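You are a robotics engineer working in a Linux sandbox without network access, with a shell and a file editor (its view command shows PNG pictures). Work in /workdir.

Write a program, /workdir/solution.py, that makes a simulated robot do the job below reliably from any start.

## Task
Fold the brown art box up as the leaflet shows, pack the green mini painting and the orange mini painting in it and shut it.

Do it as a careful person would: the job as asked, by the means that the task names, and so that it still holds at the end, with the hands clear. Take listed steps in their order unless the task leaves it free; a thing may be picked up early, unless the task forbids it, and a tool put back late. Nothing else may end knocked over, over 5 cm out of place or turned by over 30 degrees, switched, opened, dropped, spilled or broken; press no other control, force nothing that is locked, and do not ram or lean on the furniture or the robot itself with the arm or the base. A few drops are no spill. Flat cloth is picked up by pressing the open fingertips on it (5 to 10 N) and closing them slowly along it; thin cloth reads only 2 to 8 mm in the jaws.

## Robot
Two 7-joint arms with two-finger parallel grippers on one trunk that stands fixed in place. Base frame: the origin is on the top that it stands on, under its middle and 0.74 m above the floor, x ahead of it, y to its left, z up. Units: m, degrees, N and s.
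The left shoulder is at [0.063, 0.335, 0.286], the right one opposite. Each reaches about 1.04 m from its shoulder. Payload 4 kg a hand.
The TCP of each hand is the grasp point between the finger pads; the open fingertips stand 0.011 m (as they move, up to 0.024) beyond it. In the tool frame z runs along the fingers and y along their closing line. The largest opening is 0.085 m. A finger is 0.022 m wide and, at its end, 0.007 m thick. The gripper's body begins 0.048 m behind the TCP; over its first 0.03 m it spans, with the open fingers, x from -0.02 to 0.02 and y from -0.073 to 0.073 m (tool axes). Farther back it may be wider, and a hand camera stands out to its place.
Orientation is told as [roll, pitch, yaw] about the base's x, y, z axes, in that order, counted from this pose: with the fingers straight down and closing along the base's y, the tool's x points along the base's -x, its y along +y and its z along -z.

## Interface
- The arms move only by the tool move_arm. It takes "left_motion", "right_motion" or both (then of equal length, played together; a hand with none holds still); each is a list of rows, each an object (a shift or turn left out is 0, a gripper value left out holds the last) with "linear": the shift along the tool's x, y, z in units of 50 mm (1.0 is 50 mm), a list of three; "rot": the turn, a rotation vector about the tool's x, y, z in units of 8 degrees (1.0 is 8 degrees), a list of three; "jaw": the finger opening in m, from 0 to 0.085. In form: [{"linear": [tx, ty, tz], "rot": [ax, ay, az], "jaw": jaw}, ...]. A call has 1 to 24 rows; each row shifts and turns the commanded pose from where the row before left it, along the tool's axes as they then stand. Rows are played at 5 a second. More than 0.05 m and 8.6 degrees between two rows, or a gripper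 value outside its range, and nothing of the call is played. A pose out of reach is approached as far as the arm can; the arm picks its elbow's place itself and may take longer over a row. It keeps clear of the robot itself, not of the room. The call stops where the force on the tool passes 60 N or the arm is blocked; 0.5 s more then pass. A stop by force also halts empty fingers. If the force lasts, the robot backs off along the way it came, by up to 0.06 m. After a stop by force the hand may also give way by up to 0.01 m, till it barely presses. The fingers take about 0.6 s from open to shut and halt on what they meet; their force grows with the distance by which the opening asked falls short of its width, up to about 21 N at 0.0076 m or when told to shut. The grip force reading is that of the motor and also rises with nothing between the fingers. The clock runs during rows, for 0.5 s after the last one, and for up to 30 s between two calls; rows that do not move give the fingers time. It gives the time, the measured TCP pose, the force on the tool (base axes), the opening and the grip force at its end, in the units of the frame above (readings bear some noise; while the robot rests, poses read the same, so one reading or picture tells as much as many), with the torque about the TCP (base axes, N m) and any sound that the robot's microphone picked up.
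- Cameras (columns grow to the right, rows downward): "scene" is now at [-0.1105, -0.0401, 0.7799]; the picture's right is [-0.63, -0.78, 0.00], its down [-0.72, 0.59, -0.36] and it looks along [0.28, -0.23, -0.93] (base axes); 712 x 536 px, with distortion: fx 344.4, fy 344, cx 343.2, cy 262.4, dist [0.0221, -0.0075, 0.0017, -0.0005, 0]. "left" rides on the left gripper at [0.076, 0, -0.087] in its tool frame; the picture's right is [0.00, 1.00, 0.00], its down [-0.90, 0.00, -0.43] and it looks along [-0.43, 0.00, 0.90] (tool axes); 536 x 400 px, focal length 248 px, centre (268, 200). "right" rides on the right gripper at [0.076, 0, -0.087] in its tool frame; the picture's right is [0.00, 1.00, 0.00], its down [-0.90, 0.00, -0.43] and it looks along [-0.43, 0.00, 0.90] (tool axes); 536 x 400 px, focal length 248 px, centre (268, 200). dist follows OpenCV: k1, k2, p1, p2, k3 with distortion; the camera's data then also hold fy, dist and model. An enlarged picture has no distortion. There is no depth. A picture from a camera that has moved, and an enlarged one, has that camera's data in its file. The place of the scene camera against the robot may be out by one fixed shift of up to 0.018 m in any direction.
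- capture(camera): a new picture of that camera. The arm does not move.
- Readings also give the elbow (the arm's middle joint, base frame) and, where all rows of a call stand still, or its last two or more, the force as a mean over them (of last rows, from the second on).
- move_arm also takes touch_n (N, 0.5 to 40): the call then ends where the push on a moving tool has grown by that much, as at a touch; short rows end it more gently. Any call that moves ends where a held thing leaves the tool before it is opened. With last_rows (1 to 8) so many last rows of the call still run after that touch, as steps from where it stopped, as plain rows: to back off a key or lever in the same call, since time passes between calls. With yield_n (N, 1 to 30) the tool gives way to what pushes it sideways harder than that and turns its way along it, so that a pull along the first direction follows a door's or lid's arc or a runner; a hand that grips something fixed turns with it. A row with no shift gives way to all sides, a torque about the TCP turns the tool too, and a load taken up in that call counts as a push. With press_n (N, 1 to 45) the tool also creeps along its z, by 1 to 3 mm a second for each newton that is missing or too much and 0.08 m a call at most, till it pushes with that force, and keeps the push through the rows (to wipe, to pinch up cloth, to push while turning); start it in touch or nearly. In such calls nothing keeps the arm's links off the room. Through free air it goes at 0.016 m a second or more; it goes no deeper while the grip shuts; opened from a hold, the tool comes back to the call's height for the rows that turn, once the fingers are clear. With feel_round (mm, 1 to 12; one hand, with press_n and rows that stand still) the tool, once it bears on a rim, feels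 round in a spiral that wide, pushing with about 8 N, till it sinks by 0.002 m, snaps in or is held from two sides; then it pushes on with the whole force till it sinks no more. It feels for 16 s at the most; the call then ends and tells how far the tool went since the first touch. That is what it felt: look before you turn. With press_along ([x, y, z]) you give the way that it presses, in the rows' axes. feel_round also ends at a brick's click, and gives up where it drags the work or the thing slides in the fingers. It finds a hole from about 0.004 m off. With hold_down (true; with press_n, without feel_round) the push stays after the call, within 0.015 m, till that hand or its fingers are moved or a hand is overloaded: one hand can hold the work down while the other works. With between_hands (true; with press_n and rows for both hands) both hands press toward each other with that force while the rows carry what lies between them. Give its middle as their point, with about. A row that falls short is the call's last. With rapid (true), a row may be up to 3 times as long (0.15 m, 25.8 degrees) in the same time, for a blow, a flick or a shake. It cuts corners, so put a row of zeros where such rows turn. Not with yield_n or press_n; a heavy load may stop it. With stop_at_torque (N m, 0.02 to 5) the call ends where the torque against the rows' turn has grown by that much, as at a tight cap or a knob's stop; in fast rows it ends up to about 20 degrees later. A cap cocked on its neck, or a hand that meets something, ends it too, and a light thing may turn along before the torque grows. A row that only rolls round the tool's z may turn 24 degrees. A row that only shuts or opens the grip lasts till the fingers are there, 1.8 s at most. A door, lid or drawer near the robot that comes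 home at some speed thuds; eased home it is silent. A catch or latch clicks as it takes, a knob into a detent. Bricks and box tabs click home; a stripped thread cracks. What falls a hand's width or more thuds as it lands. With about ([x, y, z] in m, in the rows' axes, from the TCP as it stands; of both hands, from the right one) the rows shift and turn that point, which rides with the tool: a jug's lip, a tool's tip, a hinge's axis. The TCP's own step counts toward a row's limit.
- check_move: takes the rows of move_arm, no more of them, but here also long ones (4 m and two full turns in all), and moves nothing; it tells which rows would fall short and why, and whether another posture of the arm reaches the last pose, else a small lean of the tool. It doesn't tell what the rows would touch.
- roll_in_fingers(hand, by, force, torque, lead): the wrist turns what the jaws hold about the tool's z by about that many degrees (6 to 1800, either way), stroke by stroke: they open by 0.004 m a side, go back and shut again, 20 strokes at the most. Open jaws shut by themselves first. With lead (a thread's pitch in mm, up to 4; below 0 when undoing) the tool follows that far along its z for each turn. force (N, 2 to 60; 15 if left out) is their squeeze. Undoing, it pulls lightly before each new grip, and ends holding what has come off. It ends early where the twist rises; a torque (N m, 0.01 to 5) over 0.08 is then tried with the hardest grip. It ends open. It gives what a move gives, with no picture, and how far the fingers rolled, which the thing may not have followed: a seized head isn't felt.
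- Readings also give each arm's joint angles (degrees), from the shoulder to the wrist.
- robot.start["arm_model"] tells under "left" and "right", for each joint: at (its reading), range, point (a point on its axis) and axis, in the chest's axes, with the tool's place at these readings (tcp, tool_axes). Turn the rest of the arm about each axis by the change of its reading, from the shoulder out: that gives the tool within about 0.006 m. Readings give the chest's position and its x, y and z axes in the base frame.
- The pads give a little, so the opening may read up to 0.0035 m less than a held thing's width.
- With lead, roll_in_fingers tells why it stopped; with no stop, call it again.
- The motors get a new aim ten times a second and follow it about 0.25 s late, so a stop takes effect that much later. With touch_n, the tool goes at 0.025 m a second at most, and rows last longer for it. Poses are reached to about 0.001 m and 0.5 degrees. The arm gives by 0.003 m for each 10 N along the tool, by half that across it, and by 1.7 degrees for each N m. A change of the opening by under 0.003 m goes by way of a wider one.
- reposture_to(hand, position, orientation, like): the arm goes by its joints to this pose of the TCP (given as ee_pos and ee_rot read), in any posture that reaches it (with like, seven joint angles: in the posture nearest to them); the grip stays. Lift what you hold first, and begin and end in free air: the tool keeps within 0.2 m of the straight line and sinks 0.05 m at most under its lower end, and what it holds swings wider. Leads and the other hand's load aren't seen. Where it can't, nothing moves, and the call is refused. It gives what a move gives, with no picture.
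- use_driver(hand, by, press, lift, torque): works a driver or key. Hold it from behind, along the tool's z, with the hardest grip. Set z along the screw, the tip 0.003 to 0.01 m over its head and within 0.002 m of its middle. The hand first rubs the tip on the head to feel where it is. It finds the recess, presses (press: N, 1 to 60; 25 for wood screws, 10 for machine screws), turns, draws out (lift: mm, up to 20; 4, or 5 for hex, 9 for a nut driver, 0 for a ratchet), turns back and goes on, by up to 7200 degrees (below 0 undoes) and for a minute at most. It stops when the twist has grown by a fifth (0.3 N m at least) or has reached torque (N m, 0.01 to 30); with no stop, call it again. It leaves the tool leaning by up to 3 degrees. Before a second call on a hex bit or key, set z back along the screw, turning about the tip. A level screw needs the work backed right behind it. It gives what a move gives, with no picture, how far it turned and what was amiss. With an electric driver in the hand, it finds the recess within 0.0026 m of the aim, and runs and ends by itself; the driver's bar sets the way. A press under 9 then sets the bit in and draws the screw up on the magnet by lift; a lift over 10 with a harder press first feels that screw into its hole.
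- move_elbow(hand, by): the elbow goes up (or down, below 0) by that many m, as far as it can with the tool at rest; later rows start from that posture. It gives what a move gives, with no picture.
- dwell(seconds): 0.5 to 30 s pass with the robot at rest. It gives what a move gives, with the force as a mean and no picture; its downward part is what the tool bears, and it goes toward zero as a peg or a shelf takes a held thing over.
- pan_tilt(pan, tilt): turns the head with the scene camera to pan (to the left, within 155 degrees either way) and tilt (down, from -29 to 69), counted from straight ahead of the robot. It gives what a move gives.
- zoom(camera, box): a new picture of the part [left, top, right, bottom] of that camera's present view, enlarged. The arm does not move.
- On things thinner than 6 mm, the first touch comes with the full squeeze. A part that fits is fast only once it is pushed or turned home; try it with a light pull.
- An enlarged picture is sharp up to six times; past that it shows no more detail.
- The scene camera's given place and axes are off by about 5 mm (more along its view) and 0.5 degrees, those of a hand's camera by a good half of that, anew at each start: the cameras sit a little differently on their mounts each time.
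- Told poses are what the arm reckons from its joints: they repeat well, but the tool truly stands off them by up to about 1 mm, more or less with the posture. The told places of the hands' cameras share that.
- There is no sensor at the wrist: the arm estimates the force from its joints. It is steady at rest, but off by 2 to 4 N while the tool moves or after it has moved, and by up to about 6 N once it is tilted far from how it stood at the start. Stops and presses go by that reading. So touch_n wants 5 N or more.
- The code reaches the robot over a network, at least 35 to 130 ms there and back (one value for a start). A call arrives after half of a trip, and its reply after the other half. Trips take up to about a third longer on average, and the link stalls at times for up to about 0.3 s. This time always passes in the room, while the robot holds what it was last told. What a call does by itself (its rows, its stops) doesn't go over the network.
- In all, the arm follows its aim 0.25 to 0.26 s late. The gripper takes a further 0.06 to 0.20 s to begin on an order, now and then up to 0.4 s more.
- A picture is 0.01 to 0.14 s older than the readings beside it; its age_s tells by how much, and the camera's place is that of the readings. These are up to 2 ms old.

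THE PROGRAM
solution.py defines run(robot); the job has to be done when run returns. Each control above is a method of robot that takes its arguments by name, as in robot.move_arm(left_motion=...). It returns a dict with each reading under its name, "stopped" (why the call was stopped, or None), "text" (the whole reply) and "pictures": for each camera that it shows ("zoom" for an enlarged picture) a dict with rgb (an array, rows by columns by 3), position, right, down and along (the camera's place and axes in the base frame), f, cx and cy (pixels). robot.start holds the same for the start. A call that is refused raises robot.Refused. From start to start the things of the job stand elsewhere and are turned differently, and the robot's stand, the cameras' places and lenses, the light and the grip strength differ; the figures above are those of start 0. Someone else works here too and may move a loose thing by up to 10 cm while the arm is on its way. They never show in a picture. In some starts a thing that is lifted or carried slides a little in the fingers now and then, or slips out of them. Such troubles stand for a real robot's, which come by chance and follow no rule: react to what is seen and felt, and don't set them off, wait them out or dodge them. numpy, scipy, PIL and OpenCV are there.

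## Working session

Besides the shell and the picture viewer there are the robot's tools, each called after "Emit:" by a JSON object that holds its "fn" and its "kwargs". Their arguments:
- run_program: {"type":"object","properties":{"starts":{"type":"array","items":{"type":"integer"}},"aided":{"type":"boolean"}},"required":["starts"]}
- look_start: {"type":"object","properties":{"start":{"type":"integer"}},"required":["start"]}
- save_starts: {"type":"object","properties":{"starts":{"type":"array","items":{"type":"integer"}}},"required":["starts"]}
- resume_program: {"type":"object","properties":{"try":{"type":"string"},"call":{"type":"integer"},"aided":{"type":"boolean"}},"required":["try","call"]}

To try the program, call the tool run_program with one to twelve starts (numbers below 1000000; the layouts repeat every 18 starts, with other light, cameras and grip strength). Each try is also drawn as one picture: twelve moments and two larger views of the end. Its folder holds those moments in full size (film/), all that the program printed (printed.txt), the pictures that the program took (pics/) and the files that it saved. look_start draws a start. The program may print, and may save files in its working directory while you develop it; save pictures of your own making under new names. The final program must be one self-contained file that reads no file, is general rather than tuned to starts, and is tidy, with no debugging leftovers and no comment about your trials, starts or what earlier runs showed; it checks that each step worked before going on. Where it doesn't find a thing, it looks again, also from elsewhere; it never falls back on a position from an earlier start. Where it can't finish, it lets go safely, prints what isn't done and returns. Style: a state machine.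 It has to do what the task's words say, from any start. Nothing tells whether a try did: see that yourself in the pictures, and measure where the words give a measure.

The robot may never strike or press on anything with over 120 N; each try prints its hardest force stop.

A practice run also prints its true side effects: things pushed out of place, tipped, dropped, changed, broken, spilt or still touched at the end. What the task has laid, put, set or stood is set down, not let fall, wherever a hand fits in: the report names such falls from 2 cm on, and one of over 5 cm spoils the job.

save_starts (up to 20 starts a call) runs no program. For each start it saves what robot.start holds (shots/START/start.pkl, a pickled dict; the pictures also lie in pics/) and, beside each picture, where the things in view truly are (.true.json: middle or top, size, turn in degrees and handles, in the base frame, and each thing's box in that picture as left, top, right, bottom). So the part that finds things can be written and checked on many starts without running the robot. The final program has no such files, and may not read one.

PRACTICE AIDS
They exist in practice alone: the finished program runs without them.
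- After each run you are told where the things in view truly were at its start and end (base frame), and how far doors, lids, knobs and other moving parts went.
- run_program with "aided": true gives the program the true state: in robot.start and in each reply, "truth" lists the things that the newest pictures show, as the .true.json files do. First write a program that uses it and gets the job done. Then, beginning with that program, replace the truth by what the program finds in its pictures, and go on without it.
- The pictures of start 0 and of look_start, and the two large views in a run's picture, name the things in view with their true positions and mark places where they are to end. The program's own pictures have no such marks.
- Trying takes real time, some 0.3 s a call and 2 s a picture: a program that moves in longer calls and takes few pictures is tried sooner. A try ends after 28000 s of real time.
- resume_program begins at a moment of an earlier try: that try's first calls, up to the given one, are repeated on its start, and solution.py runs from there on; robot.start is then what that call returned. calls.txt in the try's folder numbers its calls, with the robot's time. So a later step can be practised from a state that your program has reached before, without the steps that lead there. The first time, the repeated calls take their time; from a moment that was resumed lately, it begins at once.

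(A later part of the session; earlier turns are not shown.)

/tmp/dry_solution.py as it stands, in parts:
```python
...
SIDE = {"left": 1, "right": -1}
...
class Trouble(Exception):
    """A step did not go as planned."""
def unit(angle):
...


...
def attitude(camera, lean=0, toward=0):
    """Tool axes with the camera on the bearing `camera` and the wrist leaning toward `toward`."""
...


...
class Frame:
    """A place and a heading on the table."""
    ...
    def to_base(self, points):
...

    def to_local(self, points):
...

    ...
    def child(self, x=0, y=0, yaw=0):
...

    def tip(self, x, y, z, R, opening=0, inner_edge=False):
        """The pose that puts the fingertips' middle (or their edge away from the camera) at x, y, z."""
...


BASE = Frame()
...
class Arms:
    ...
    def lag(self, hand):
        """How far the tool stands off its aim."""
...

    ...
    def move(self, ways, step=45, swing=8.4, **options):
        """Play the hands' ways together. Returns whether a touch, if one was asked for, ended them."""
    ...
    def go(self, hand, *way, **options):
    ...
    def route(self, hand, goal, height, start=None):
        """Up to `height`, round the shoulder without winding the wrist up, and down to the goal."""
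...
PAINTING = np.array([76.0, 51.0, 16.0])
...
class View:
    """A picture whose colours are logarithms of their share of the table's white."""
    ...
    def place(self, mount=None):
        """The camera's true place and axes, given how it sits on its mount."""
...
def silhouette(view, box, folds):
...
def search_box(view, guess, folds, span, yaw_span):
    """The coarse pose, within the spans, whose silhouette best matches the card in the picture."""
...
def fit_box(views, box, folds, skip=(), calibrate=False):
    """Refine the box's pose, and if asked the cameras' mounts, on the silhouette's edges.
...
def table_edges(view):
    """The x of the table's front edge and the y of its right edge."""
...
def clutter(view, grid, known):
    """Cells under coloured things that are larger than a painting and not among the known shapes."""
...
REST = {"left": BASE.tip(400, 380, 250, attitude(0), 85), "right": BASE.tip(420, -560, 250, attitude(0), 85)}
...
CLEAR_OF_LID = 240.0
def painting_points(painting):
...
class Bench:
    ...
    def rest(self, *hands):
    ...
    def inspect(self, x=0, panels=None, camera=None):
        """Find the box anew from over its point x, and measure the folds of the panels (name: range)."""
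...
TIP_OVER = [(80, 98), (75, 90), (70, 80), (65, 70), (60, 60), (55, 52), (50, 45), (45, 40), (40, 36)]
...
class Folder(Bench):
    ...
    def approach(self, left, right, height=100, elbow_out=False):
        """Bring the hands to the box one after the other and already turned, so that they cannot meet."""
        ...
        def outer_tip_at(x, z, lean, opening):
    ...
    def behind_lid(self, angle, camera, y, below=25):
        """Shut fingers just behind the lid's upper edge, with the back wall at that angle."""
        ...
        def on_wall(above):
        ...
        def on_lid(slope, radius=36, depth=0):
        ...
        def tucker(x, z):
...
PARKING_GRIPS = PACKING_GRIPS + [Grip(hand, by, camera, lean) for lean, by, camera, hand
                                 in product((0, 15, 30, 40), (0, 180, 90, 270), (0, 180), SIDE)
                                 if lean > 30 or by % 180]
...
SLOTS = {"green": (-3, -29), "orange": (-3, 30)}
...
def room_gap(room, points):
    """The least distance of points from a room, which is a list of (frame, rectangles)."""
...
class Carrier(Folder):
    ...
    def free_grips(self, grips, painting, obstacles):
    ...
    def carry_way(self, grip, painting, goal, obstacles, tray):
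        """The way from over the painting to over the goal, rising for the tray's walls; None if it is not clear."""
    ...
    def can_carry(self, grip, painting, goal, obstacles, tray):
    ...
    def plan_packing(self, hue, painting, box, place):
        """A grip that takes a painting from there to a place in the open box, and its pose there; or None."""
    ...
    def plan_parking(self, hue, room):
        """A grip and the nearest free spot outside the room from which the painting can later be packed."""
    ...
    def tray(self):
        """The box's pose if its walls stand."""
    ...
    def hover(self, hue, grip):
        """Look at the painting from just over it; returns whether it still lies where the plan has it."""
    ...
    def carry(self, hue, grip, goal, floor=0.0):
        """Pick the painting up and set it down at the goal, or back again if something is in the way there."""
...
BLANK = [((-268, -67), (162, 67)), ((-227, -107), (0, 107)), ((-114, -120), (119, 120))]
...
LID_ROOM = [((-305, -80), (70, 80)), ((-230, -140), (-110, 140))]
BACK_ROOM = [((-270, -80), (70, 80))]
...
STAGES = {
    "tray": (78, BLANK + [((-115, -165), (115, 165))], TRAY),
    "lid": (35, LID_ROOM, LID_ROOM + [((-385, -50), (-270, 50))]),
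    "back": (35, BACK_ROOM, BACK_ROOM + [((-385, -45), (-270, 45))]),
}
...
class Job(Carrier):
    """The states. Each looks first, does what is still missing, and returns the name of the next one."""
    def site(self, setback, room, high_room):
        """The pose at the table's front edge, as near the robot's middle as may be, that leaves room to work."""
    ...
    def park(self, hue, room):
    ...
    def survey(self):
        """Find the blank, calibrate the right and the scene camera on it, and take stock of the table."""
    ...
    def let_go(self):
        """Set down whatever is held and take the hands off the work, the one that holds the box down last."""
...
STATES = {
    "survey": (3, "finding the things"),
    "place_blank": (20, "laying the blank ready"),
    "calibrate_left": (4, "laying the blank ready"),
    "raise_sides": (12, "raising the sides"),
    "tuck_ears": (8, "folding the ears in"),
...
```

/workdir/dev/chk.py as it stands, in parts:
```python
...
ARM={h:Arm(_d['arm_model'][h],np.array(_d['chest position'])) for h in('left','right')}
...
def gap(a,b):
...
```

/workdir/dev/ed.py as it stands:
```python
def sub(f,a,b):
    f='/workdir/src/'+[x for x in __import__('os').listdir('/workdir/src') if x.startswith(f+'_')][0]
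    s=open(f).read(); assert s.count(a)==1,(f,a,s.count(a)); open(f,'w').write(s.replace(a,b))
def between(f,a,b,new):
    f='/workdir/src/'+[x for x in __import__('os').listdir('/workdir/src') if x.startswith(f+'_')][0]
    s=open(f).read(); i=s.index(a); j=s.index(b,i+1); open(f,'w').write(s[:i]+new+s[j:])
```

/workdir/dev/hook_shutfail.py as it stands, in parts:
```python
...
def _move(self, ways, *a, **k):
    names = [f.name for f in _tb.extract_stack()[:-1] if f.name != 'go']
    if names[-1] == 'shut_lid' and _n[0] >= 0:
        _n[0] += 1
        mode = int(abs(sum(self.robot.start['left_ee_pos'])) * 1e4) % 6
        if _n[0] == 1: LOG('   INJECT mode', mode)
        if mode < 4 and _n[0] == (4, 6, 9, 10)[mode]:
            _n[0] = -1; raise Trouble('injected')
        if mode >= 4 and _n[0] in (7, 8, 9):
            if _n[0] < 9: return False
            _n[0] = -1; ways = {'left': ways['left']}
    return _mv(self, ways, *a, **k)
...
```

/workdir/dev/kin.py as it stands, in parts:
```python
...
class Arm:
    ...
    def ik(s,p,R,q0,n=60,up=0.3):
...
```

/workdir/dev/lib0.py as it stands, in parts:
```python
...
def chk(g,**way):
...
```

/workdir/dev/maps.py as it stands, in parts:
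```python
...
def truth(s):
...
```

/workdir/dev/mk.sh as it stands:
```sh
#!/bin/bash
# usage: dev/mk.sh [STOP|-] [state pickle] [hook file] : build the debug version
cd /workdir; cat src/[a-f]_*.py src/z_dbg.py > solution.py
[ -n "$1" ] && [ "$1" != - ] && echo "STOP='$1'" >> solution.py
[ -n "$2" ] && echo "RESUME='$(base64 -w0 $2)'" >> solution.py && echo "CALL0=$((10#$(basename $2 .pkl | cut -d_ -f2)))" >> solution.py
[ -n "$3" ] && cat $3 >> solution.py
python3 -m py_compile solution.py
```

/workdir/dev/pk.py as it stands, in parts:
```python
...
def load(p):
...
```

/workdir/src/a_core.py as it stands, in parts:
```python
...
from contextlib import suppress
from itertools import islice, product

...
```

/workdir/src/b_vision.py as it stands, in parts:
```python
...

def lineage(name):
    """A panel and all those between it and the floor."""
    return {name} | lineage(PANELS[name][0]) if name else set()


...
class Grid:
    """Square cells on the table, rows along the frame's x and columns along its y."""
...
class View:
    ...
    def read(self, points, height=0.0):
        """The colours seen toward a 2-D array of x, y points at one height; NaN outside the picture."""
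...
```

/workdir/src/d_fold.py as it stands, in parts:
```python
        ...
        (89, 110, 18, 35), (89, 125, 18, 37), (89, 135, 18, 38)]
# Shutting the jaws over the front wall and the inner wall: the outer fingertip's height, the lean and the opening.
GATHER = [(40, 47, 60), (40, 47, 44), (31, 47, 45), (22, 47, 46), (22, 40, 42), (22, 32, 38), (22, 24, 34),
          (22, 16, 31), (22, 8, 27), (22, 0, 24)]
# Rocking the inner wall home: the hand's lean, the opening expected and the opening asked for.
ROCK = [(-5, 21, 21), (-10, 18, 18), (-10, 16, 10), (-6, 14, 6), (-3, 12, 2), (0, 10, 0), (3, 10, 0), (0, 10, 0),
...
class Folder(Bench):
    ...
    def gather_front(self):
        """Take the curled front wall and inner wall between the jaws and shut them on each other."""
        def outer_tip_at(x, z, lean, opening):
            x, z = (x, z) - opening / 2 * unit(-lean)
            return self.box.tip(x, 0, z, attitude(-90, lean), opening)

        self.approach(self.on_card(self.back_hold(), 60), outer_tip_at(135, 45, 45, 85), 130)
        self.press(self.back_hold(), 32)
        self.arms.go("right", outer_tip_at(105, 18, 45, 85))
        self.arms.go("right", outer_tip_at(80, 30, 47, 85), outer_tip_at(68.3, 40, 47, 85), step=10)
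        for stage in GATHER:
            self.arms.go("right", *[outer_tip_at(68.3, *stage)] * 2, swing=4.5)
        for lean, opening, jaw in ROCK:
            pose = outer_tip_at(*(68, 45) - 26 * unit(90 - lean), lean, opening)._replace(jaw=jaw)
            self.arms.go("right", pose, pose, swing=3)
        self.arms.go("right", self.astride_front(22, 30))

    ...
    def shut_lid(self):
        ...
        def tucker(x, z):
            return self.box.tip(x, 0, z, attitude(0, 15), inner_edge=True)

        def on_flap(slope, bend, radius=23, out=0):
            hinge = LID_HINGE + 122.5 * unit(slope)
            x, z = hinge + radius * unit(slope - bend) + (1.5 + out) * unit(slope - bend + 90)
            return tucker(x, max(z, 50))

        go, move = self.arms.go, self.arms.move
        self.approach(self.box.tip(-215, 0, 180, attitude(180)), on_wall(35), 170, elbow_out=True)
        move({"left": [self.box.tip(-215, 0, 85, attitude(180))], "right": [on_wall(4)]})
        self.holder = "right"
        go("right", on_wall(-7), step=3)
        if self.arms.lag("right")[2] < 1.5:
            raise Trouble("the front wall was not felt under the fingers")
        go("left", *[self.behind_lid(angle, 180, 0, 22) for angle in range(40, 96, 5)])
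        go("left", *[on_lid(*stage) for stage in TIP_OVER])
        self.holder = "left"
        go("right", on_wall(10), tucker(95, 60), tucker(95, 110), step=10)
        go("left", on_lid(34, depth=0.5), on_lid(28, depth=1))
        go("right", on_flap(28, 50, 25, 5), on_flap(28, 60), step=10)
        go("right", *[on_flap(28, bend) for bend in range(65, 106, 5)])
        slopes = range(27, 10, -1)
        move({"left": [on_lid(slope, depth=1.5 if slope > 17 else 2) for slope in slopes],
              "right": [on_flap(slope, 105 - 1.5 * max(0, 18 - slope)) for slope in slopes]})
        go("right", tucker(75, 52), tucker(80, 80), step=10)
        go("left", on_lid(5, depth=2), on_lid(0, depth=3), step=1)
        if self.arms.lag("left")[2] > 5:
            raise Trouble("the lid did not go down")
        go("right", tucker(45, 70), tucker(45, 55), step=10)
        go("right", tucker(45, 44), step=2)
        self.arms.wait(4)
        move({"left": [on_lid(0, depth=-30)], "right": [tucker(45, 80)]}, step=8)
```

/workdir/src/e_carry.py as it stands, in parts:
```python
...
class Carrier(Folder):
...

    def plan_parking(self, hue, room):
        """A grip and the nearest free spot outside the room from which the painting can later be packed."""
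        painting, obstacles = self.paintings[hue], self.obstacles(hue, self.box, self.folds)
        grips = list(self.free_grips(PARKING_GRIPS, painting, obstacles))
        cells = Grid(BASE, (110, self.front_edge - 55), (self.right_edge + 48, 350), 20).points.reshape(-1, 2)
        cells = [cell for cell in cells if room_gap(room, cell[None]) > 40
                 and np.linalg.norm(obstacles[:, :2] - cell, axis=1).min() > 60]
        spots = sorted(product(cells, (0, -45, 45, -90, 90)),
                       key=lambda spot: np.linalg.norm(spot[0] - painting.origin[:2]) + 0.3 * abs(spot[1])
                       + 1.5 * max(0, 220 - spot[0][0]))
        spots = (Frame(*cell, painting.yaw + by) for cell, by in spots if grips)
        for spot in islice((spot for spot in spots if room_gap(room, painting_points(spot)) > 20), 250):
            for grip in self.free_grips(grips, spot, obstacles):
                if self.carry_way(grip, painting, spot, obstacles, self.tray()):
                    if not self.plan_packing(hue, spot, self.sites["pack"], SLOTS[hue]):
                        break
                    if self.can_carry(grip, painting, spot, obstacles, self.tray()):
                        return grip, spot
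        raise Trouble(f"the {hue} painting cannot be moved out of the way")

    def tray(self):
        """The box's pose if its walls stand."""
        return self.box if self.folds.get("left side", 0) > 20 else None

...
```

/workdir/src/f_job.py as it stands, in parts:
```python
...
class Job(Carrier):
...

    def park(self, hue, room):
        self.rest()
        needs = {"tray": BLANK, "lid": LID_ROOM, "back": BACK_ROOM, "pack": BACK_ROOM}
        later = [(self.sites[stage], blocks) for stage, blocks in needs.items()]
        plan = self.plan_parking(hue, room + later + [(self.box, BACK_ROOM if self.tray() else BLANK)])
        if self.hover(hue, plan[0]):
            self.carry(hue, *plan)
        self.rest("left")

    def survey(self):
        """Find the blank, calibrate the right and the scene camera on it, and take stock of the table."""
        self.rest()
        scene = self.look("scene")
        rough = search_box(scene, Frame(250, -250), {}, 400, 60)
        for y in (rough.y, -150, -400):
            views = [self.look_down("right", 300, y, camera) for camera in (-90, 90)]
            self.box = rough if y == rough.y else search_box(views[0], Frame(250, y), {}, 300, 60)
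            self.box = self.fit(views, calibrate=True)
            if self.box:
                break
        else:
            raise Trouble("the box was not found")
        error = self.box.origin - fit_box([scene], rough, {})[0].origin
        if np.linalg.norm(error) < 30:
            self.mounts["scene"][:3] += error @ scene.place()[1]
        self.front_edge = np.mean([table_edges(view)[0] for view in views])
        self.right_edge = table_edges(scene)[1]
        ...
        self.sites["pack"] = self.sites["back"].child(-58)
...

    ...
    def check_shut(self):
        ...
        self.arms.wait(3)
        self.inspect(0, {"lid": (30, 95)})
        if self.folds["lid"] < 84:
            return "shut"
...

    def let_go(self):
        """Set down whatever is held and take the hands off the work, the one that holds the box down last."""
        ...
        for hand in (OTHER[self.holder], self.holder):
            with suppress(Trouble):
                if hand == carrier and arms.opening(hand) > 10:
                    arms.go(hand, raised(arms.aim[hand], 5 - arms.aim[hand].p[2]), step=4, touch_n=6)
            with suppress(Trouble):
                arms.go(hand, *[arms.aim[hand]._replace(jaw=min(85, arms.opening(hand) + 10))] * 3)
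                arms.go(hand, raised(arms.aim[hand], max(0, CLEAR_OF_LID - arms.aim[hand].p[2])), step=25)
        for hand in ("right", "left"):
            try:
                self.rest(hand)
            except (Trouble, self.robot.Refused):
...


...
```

```bash
cd /workdir && python3 - <<'P'
exec(open('/workdir/dev/ed.py').read())
# gather
sub('d','''# Shutting the jaws over the front wall and the inner wall: the outer fingertip's height, the lean and the opening.
GATHER = [(40, 47, 60), (40, 47, 44), (31, 47, 45), (22, 47, 46), (22, 40, 42), (22, 32, 38), (22, 24, 34),
          (22, 16, 31), (22, 8, 27), (22, 0, 24)]
''','''# Shutting the jaws over the front wall and the inner wall: the outer fingertip's height, the lean and the opening.
GATHER = [(31, 47, 45), (22, 47, 46), (22, 40, 42), (22, 32, 38), (22, 24, 34), (22, 16, 31), (22, 8, 27), (22, 0, 24)]
''')
sub('d','''        for stage in GATHER:
''','''        # Small steps keep the outer finger on the wall, and so the inner one over the edge, if the jaws are late.
        for opening in range(60, 43, -4):
            self.arms.go("right", *[outer_tip_at(68.3, 40, 47, opening)] * 2)
        if self.arms.opening("right") > 47.5:
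            self.arms.go("right", outer_tip_at(68.3, 40, 47, 85), outer_tip_at(105, 30, 47, 85), step=10)
            raise Trouble("the inner wall's edge caught on a finger")
        for stage in GATHER:
''')
# shut
between('d','''        go, move = self.arms.go, self.arms.move
''','''        self.holder = "left"
        go("right", on_wall(10)''','''        go, move, behind = self.arms.go, self.arms.move, self.box.tip(-140, 0, 70, attitude(180))
        self.approach(self.box.tip(-215, 0, 215, attitude(180)), on_wall(35), CLEAR_OF_LID, elbow_out=True)
        move({"left": [self.box.tip(-215, 0, 85, attitude(180))], "right": [on_wall(4)]})
        self.holder = "right"
        go("right", on_wall(-7), step=3)
        if self.arms.lag("right")[2] < 1.5:
            raise Trouble("the front wall was not felt under the fingers")
        if self.folds["lid"] < SPRUNG_LID["lid"]:
            go("left", *[self.behind_lid(angle, 180, 0, 22) for angle in range(40, 96, 5)])
            go("left", *[on_lid(*stage) for stage in TIP_OVER])
        else:
            go("left", behind, on_lid(*TIP_OVER[-1]), step=10)
        self.folds.update(SPRUNG_LID)
''')
sub('d','''        if self.arms.lag("left")[2] > 5:
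''','''        if self.arms.lag("left")[2] > 5:
            go("right", tucker(120, 80))
            go("left", on_lid(*TIP_OVER[-1]), behind, step=10)
''')
sub('b','''

def lineage(name):''','''# Its folds after a lid that was bent down has sprung open again.
SPRUNG_LID = {"back wall": 52, "lid": 50, "flap": 58}


def lineage(name):''')
between('f','''        self.inspect(0, {"lid": (30, 95)})
''','''    def let_go(self):''','''        with suppress(Trouble):
            self.inspect(0, {"lid": (30, 95)})
            if self.folds["lid"] >= 84:
                self.rest()
                return "done"
        self.folds.update(SPRUNG_LID)
        return "shut"

''')
# parking
between('e','    def plan_parking(self, hue, room):','    def tray(self):','''    def plan_parking(self, hue, room):
        """A grip and the nearest free spot outside the room from which the painting can later be packed; or None."""
        painting, obstacles = self.paintings[hue], self.obstacles(hue, self.box, self.folds)
        grips = list(self.free_grips(PARKING_GRIPS, painting, obstacles))
        cells = Grid(BASE, (110, self.front_edge - 55), (self.right_edge + 48, 350), 20).points.reshape(-1, 2)
        cells = [cell for cell in cells if grips and room_gap(room, cell[None]) > 40
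                 and np.linalg.norm(obstacles[:, :2] - cell, axis=1).min() > 60]
        spots = sorted(product(cells, (0, -45, 45, -90, 90)),
                       key=lambda spot: np.linalg.norm(spot[0] - painting.origin[:2]) + 0.3 * abs(spot[1])
                       + 1.5 * max(0, 220 - spot[0][0]))
        spots = (Frame(*cell, painting.yaw + by) for cell, by in spots)
        for spot in (spot for spot in spots if room_gap(room, painting_points(spot)) > 20):
            for grip in self.free_grips(grips, spot, obstacles):
                if self.carry_way(grip, painting, spot, obstacles, self.tray()):
                    if not self.plan_packing(hue, spot, self.sites["pack"], SLOTS[hue]):
                        break
                    if self.can_carry(grip, painting, spot, obstacles, self.tray()):
                        return grip, spot
        return None

''')
between('f','    def park(self, hue, room):','    def survey(self):','''    def park(self, hue, room):
        """Lay a painting outside the room and, if there is such a spot, outside that of the later stages too."""
        self.rest()
        needs = {"tray": BLANK, "lid": LID_ROOM, "back": BACK_ROOM, "pack": BACK_ROOM}
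        later = [(self.sites[stage], blocks) for stage, blocks in needs.items()]
        room = room + [(self.box, BACK_ROOM if self.tray() else BLANK)]
        plan = self.plan_parking(hue, room + later) or self.plan_parking(hue, room)
        if not plan:
            raise Trouble(f"the {hue} painting cannot be moved out of the way")
        if self.hover(hue, plan[0]):
            self.carry(hue, *plan)
        self.rest("left")

''')
sub('a','from itertools import islice, product','from itertools import product')
P
sed -n '/^OPEN_BOX/,/^def lineage/p' src/b_vision.py; awk 'length>120' src/[a-f]*.py; cat dev/maps.py | head -20; ls shots | tr '\n' ' '
```

```text
OPEN_BOX = {"front wall": 89, "wall top": 83, "inner wall": 96, "back wall": 44, "lid": 3, "flap": 58,
            **{f"{hand} {name}": 89 for hand in SIDE for name in ("side", "front ear", "back ear", "wing")}}
# Its folds after a lid that was bent down has sprung open again.
SPRUNG_LID = {"back wall": 52, "lid": 50, "flap": 58}


def lineage(name):
import sys; sys.path.insert(0,'/workdir/dev')
import pic,json,glob,cv2,numpy as np
OUT=[(160,25),(157,25),(157,71),(116.4,71),(116.4,77),(66.5,77),(66.5,80),(118,80),(118,108),(99,117.3),(63.3,119.5),(-63.3,119.5),(-94,117.3),(-113.5,108),(-113.5,80),(-109.5,77),(-116.5,72.5),(-131.5,92.5),(-154.7,107),(-213.5,107),(-226.5,72.5),(-232,67),(-268,55.5)]
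OUT=np.array(OUT+[(x,-y) for x,y in OUT[::-1]])
def truth(s):
    T={}
    for f in glob.glob(f'/workdir/shots/{s}/pics/*.true.json'):
        for t in json.load(open(f))['things']: T[t['name']]=t
    return T
def R2(a): a=np.radians(a); return np.array([[np.cos(a),-np.sin(a)],[np.sin(a),np.cos(a)]])
if __name__=='__main__':
  ims=[]
  for s in map(int,sys.argv[1:]):
    p=pic.load(f'/workdir/shots/{s}/pics/000_scene'); k=0.4
    im=pic.ortho(p,(0,0),-90,(-550,850),(-200,520),0,k)
    uv=lambda P:np.c_[(-P[:,1]+550)*k,(520-P[:,0])*k].astype(np.int32)
    T=truth(s); b=T['brown art box']
    cv2.polylines(im,[uv(OUT@R2(b['yaw']-90).T+np.array(b['centre'][:2])*1000)],True,(255,0,0))
    for n in('green','orange'):
        t=T[n+' mini painting']; cv2.polylines(im,[uv(np.array([(25,38),(-25,38),(-25,-38),(25,-38)])@R2(t['yaw']).T+np.array(t['centre'][:2])*1000)],True,(0,0,255))
0 1 10 11 12 13 14 15 16 17 2 3 4 5 6 7 8 9 
```

```bash
cd /workdir && cat > dev/mc.py <<'P'
"planning only: paintings displaced at random"
import os; os.environ['OMP_NUM_THREADS']='1'; os.environ['OPENBLAS_NUM_THREADS']='1'
import sys,pickle,time,glob,re; sys.path.insert(0,'/workdir/dev')
import chk, numpy as np, maps, cv2; cv2.setNumThreads(1)
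from lib0 import rpy2R,R2rpy,Rot
src=''.join(open(f).read() for f in sorted(glob.glob('/workdir/src/[a-f]_*.py')))
import types; S=types.ModuleType('S'); exec(src,S.__dict__)
def tf(t): return S.Frame(t['centre'][0]*1000,t['centre'][1]*1000,t['yaw']-90)
BASEJ={}
def setup(start):
    st=pickle.load(open(f'/workdir/shots/{start}/start.pkl','rb'))
    class R: pass
    R.start=st; R.Refused=KeyError; job=S.Job(R); T=maps.truth(start)
    if start not in BASEJ:
        box=tf(T['brown art box']); scene=S.View('scene',st['pictures']['scene'],job.mounts)
        rough=S.search_box(scene,S.Frame(250,-250),{},400,60); job.mounts['scene'][:3]+=(box.origin-S.fit_box([scene],rough,{})[0].origin)@scene.place()[1]
        job.box=box; job.front_edge,job.right_edge=S.table_edges(scene)
        table=S.Grid(S.BASE,(0,job.front_edge),(job.right_edge,420),4.0)
        job.clutter=table.points[::2,::2][S.clutter(scene,table,S.silhouette(scene,box,{}))[::2,::2]>0]
        job.sites={k:job.site(*v) for k,v in S.STAGES.items()}; job.sites['pack']=job.sites['back'].child(-58)
        BASEJ[start]={k:getattr(job,k) for k in('box','front_edge','right_edge','clutter','sites')}
    job.__dict__.update(BASEJ[start]); job.paintings={h:tf(T[h+' mini painting']) for h in S.SLOTS}
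    q0={h:chk.ARM[h].ik(S.REST[h].p/1000,S.REST[h].R,np.radians([-S.SIDE[h]*(8 if h=='left' else -32),15,0,100,0,65,0]),n=60)[0] for h in S.SIDE}
    def can_reach(hand,*goals,height=120):
        q=q0[hand]; start=S.REST[hand]
        for g in goals:
            r=job.arms.route(hand,g,height,start); start=g
            for P in r[::4]+r[-2:]:
                q,e,_=chk.ARM[hand].ik(P.p/1000,P.R,q,n=20); d=np.degrees(q)
                if e>0.003 or d[3]>145 or abs(d[5])>117: return False
        return True
    job.arms.can_reach=can_reach
    return job
def displace(job,hue,rng):
    p=job.paintings[hue]
    for _ in range(200):
        d=rng.uniform(30,100)*S.unit(rng.uniform(0,360)); f=S.Frame(p.x+d[0],p.y+d[1],p.yaw+rng.uniform(-20,20)); pts=f.to_base(np.array(list(S.product(np.linspace(-.5,.5,7),repeat=2)))*S.PAINTING[:2])
        others=np.r_[job.clutter,job.posts,S.painting_points(job.paintings[[h for h in S.SLOTS if h!=hue][0]])]
        if pts[:,0].max()>job.front_edge-5 or pts[:,1].min()<job.right_edge+5 or pts[:,0].min()<-20: continue
        if S.gap(f.to_local(others),[((-38,-26),(38,26))])<10 or S.room_gap([(job.box,S.BACK_ROOM if job.tray() else S.BLANK)],pts)<10: continue
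        job.paintings[hue]=f; return f
def one(start,seed):
    job=setup(start); rng=np.random.default_rng(seed); log=[]; N=lambda *a,**k:None
    when=rng.integers(1,4) if seed else -1; n=[0]
    for k in('rest','inspect','look','drag','swing','crease','fold_ears','stand_back','shut_lid','withdraw'): setattr(job,k,N)
    job.arms.wait=N; job.calibrate_left=lambda:'raise_sides'
    def lock(): job.folds.update({"front wall": 89, "wall top": 83, "inner wall": 96}); return 'move_forward'
    job.lock_front=lock
    def inspect(x=0,panels=None,camera=None):
        for k in panels or {}: job.folds.setdefault(k,0)
    job.inspect=inspect
    S.fold_angle=lambda *a:58; S.find_painting=lambda v,h,g,z=0:job.paintings[h]
    def hover(hue,grip):
        n[0]+=1
        if n[0]==when:
            f=displace(job,hue,rng); log.append(f'<{hue} moved to {f}>'); return False
        return True
    def carry(hue,grip,goal,floor=0):
        job.paintings[hue]=goal; log.append(f"[{hue[0]} {grip.hand[0]}{grip.turn},{grip.camera},{grip.lean}>{goal.x:.0f},{goal.y:.0f}]")
    def slide(goal): job.box=goal
    def nudge(x,y): job.paintings['green']=job.box.child(x,-41)
    job.hover,job.carry,job.slide,job.nudge=hover,carry,slide,nudge
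    state='place_blank'; E=S.Counter(); t=time.time()
    while state!='shut' and E[state]<S.STATES[state][0]:
        E[state]+=1
        try: state=getattr(job,state)()
        except S.Trouble as e: log.append(f'TROUBLE {state} {e}'); break
    print('OK ' if state=='shut' else 'BAD',start,seed,' '.join(log),f'{time.time()-t:.0f}s',flush=True)
    return job
if __name__=='__main__':
    for seed in range(int(sys.argv[1]),int(sys.argv[2])):
        for s in (map(int,sys.argv[3:]) if sys.argv[3:] else range(18)): one(s,seed*100+s if seed else 0)
P
(timeout 560 python3 dev/mc.py 0 2 > /tmp/mc0.txt 2>&1 &  timeout 560 python3 dev/mc.py 2 5 > /tmp/mc1.txt 2>&1 ; wait); cat /tmp/mc0.txt /tmp/mc1.txt | sed 's/ degrees//; s/ mm,//' | cut -c1-200
```

```text
OK  0 0 [g r0,0,15>230,82] [o l0,0,0>350,102] [g l0,0,15>304,-144] [o l0,0,0>304,-85] 1s
OK  1 0 [g r180,0,0>330,-322] [g r180,0,0>308,-144] [o l180,0,0>308,-85] 0s
OK  2 0 [g r0,0,15>314,-144] [o l0,0,15>314,-85] 0s
OK  3 0 [g r0,0,0>310,-144] [o r0,0,0>310,-85] 0s
OK  4 0 [o r0,0,0>330,-518] [g r0,0,15>210,-558] [g r0,0,0>308,-144] [o r0,0,0>308,-85] 1s
OK  5 0 [g l180,180,15>310,-144] [o l0,0,15>310,-85] 0s
OK  6 0 [g r180,0,15>308,-144] [o r0,0,0>308,-85] 0s
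OK  7 0 [g r0,0,15>302,-144] [o l0,0,0>302,-85] 0s
OK  8 0 [o r0,0,0>250,-610] [g r0,0,0>358,-144] [o r0,0,0>358,-85] 10s
OK  9 0 [o r0,0,0>250,-550] [g r0,0,0>366,-144] [o r0,0,0>366,-85] 3s
OK  10 0 [g l180,0,0>308,-144] [o r0,0,0>308,-85] 0s
OK  11 0 [g l90,0,15>350,102] [g l0,0,0>310,-144] [o l0,0,0>310,-85] 1s
OK  12 0 [g r180,0,15>300,-144] [o l180,0,30>300,-85] 0s
OK  13 0 [o l0,0,0>230,100] [g r180,0,30>302,-144] [o l0,0,0>302,-85] 0s
OK  14 0 [o r0,0,0>290,-610] [g r0,0,0>366,-144] [o r0,0,0>366,-85] 5s
OK  15 0 [o r180,0,15>230,-702] [g r0,0,0>352,-239] [o r0,0,0>352,-180] 6s
OK  16 0 [g r90,0,30>210,-340] [g l0,0,0>306,-144] [o l0,0,0>306,-85] 0s
OK  17 0 [g r0,0,30>308,-144] [o l0,0,0>308,-85] 0s
OK  0 100 [g r0,0,15>230,82] [o l0,0,0>350,102] <green moved to (149.3, 26.1) -10.4> [g l90,0,0>210,82] [g l0,0,0>304,-144] [o l0,0,0>304,-85] 1s
OK  1 101 <green moved to (338.0, -352.8) -188.3> [g r180,0,0>308,-144] [o l180,0,0>308,-85] 0s
OK  2 102 [g r0,0,15>314,-144] <orange moved to (209.8, 58.5) -3.1> [o l0,0,0>314,-85] 0s
OK  3 103 [g r0,0,0>310,-144] <orange moved to (196.9, 172.6) -112.6> [o l0,0,15>310,-85] 0s
OK  4 104 [o r0,0,0>330,-518] [g r0,0,15>210,-558] <green moved to (226.6, -481.3) -183.0> [g r180,0,15>308,-144] [o r0,0,0>308,-85] 1s
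OK  5 105 <green moved to (291.6, -304.2) -86.7> [g r180,0,15>310,-144] [o l0,0,15>310,-85] 0s
OK  6 106 [g r180,0,15>308,-144] <orange moved to (157.5, 168.9) -233.4> [o l180,0,15>308,-85] 0s
OK  7 107 <green moved to (215.6, -332.1) -13.6> [g r0,0,30>302,-144] [o l0,0,0>302,-85] 0s
OK  8 108 <orange moved to (286.6, -60.5) -14.9> [o r90,0,0>290,-610] [g r0,0,0>358,-144] [o r0,0,0>358,-85] 15s
OK  9 109 [o r0,0,0>250,-550] <green moved to (174.6, -497.4) -95.9> [g r0,0,15>366,-144] [o r0,0,0>366,-85] 3s
OK  10 110 [g l180,0,0>308,-144] <orange moved to (125.6, 80.9) 81.1> [o r0,0,0>308,-85] 0s
OK  11 111 [g l90,0,15>350,102] <green moved to (351.9, 199.8) -91.1> [g l90,0,0>350,102] [g l0,0,0>310,-144] [o l0,0,0>310,-85] 1s
OK  12 112 <green moved to (218.6, -314.2) -138.9> [g r180,0,30>300,-144] [o l180,0,30>300,-85] 0s
OK  13 113 <orange moved to (228.9, 100.0) -136.6> [g r180,0,30>302,-144] [o l0,0,0>302,-85] 0s
OK  14 114 <orange moved to (261.5, -126.8) -5.8> [o r0,0,0>270,-610] [g r0,0,0>366,-144] [o r0,0,0>366,-85] 13s
OK  15 115 [o r180,0,15>230,-702] <green moved to (61.5, -681.8) -79.2> [g r0,0,0>352,-239] [o r0,0,0>352,-180] 6s
OK  16 116 <green moved to (261.1, -358.3) -86.0> [g l180,180,15>306,-144] [o l0,0,0>306,-85] 0s
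OK  17 117 <green moved to (179.4, -350.0) 15.4> [g r0,0,30>308,-144] [o l0,0,0>308,-85] 0s
OK  0 200 <green moved to (331.1, -418.7) -34.9> [o l0,0,0>230,82] [g r0,0,0>304,-144] [o l0,0,0>304,-85] 1s
OK  1 201 <green moved to (258.6, -294.1) -188.3> [g r180,0,15>270,-302] [g r180,0,15>308,-144] [o l180,0,0>308,-85] 1s
OK  2 202 <green moved to (211.5, -325.3) -34.5> [g r0,0,30>314,-144] [o l0,0,15>314,-85] 0s
OK  3 203 <green moved to (345.5, -299.5) -199.5> [g r0,0,0>310,-144] [o r0,0,0>310,-85] 0s
OK  4 204 [o r0,0,0>330,-518] [g r0,0,15>210,-558] <green moved to (219.2, -528.7) -185.6> [g r0,0,0>308,-144] [o r0,0,0>308,-85] 1s
OK  5 205 [g l180,180,15>310,-144] <orange moved to (190.4, 98.8) -39.4> [o l180,180,0>310,-85] 0s
OK  6 206 [g r180,0,15>308,-144] <orange moved to (191.2, 145.0) -239.1> [o l180,0,15>308,-85] 0s
OK  7 207 <green moved to (192.9, -319.9) -9.3> [g r0,0,30>302,-144] [o l0,0,0>302,-85] 0s
OK  8 208 [o r0,0,0>250,-610] [g r0,0,0>358,-144] <orange moved to (270.5, -535.0) -12.1> [o r0,0,0>358,-85] 10s
OK  9 209 [o r0,0,0>250,-550] [g r0,0,0>366,-144] <orange moved to (247.7, -589.7) -61.6> [o r0,0,0>366,-85] 3s
BAD 10 210 <green moved to (162.0, -267.4) 91.7> TROUBLE pack the green painting cannot be moved out of the way 0s
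OK  11 211 <green moved to (166.7, -335.8) -93.6> [g l90,0,15>350,102] [g l0,0,0>310,-144] [o l0,0,0>310,-85] 1s
OK  12 212 <green moved to (203.7, -309.4) -140.5> [g r180,0,30>300,-144] [o l180,0,30>300,-85] 0s
OK  13 213 <orange moved to (138.5, 112.8) -145.1> [g r180,0,30>302,-144] [o r0,0,0>302,-85] 0s
OK  14 214 <orange moved to (354.7, -125.1) 2.1> [o r0,0,0>410,-590] [g r0,0,0>366,-144] [o r0,0,0>366,-85] 9s
OK  15 215 [o r180,0,15>230,-702] [g r0,0,0>352,-239] <orange moved to (288.9, -670.7) -154.8> [o r0,0,0>352,-180] 6s
OK  16 216 [g r90,0,30>210,-340] [g l0,0,0>306,-144] <orange moved to (194.7, 169.2) -65.2> [o l0,0,15>306,-85] 0s
OK  17 217 [g r0,0,30>308,-144] [o l0,0,0>308,-85] 0s
OK  0 300 <green moved to (303.6, -425.2) -40.8> [o l0,0,0>230,82] [g r0,0,0>304,-144] [o l0,0,0>304,-85] 1s
OK  1 301 <green moved to (276.3, -309.6) -172.5> [g r180,0,15>308,-144] [o l180,0,0>308,-85] 0s
OK  2 302 [g r0,0,15>314,-144] [o l0,0,15>314,-85] 0s
OK  3 303 [g r0,0,0>310,-144] <orange moved to (199.0, 75.7) -136.0> [o l180,0,0>310,-85] 0s
OK  4 304 [o r0,0,0>330,-518] [g r0,0,15>210,-558] <green moved to (141.0, -495.8) -162.9> [g r180,0,30>308,-144] [o r0,0,0>308,-85] 1s
OK  5 305 <green moved to (183.8, -384.7) -69.7> [g r0,0,30>310,-144] [o l0,0,15>310,-85] 0s
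OK  6 306 [g r180,0,15>308,-144] [o r0,0,0>308,-85] 0s
OK  7 307 [g r0,0,15>302,-144] [o l0,0,0>302,-85] 0s
OK  8 308 [o r0,0,0>250,-610] <green moved to (82.7, -529.5) -183.5> [g r180,0,30>358,-144] [o r0,0,0>358,-85] 9s
OK  9 309 [o r0,0,0>250,-550] <green moved to (184.2, -568.4) -77.4> [g r90,0,0>170,-590] [g r0,0,0>366,-144] [o r0,0,0>366,-85] 3s
OK  10 310 <green moved to (230.2, -259.2) 84.6> [g l180,0,0>308,-144] [o r0,0,0>308,-85] 0s
OK  11 311 [g l90,0,15>350,102] <green moved to (306.3, 48.1) -71.0> [g l0,0,0>310,-144] [o l0,0,0>310,-85] 1s
OK  12 312 <green moved to (202.9, -336.1) -171.2> [g r180,0,30>300,-144] [o l180,0,30>300,-85] 0s
OK  13 313 <orange moved to (171.4, 133.1) -156.8> [g r180,0,30>302,-144] [o l180,0,30>302,-85] 0s
OK  14 314 [o r0,0,0>290,-610] <green moved to (163.8, -547.1) 42.3> [g r180,0,15>366,-144] [o r0,0,0>366,-85] 5s
OK  15 315 [o r180,0,15>230,-702] <green moved to (91.7, -579.2) -82.4> [g r0,0,0>352,-239] [o r0,0,0>352,-180] 6s
OK  16 316 <green moved to (205.9, -341.8) -103.3> [g l0,0,0>306,-144] [o l0,0,0>306,-85] 0s
OK  17 317 <green moved to (256.3, -329.4) 33.4> [g r0,0,15>308,-144] [o l0,0,0>308,-85] 0s
OK  0 400 [g r0,0,15>230,82] [o l0,0,0>350,102] <green moved to (259.4, 35.3) -18.6> [g l90,0,0>230,82] [g l0,0,30>304,-144] [o l0,0,0>304,-85] 1s
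OK  1 401 [g r180,0,0>330,-322] <green moved to (251.8, -373.8) -178.8> [g r180,0,15>308,-144] [o l180,0,0>308,-85] 0s
OK  2 402 [g r0,0,15>314,-144] [o l0,0,15>314,-85] 0s
OK  3 403 [g r0,0,0>310,-144] <orange moved to (161.7, 225.2) -111.2> [o r180,0,0>310,-85] 0s
OK  4 404 [o r0,0,0>330,-518] [g r0,0,15>210,-558] <green moved to (189.3, -499.9) -165.7> [g r180,0,15>308,-144] [o r0,0,0>308,-85] 1s
OK  5 405 [g l180,180,15>310,-144] <orange moved to (155.6, 98.1) -11.8> [o r0,0,0>310,-85] 0s
OK  6 406 [g r180,0,15>308,-144] [o r0,0,0>308,-85] 0s
OK  7 407 <green moved to (326.6, -336.5) -23.2> [g r0,0,0>302,-144] [o l0,0,0>302,-85] 0s
OK  8 408 [o r0,0,0>250,-610] <green moved to (162.0, -535.4) -219.2> [g r180,0,15>358,-144] [o r0,0,0>358,-85] 10s
OK  9 409 <orange moved to (357.7, -121.4) -57.1> [o r0,0,0>410,-550] [g r0,0,0>366,-144] [o r0,0,0>366,-85] 5s
OK  10 410 [g l180,0,0>308,-144] <orange moved to (196.9, 72.5) 79.1> [o l0,0,0>308,-85] 0s
OK  11 411 <green moved to (171.3, -341.4) -81.6> [g l90,0,15>350,102] [g l0,0,0>310,-144] [o l0,0,0>310,-85] 1s
OK  12 412 [g r180,0,15>300,-144] [o l180,0,30>300,-85] 0s
OK  13 413 <orange moved to (266.7, 80.8) -157.9> [g r180,0,30>302,-144] [o l0,0,0>302,-85] 0s
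OK  14 414 [o r0,0,0>290,-610] [g r0,0,0>366,-144] <orange moved to (350.8, -624.8) 0.1> [o r0,0,0>366,-85] 5s
OK  15 415 [o r180,0,15>230,-702] <green moved to (87.9, -662.8) -86.4> [g r0,0,0>352,-239] [o r0,0,0>352,-180] 6s
OK  16 416 [g r90,0,30>210,-340] <green moved to (209.5, -275.8) -100.3> [g l0,0,0>306,-144] [o l0,0,0>306,-85] 0s
OK  17 417 <green moved to (273.6, -285.4) 40.3> [g r0,0,15>308,-144] [o l0,0,0>308,-85] 0s
```

```bash
cd /workdir && (nohup python3 dev/mc.py 5 30 > /tmp/mc2.txt 2>&1 &) ; sed -i 's/) % 6$/) % 7 + 1/; s/if mode < 4 and/if mode < 3 and/; s/if mode >= 4 and _n\[0\] in (7, 8, 9):/if mode >= 3 and _n[0] in (7, 8, 9):/' dev/hook_shutfail.py && cat dev/hook_shutfail.py && dev/mk.sh - "" dev/hook_shutfail.py
```

```text
_mv = Arms.move; _n = [0]
def _move(self, ways, *a, **k):
    names = [f.name for f in _tb.extract_stack()[:-1] if f.name != 'go']
    if names[-1] == 'shut_lid' and _n[0] >= 0:
        _n[0] += 1
        mode = int(abs(sum(self.robot.start['left_ee_pos'])) * 1e4) % 7 + 1
        if _n[0] == 1: LOG('   INJECT mode', mode)
        if mode < 3 and _n[0] == (4, 6, 9, 10)[mode]:
            _n[0] = -1; raise Trouble('injected')
        if mode >= 3 and _n[0] in (7, 8, 9):
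            if _n[0] < 9: return False
            _n[0] = -1; ways = {'left': ways['left']}
    return _mv(self, ways, *a, **k)
Arms.move = _move
```

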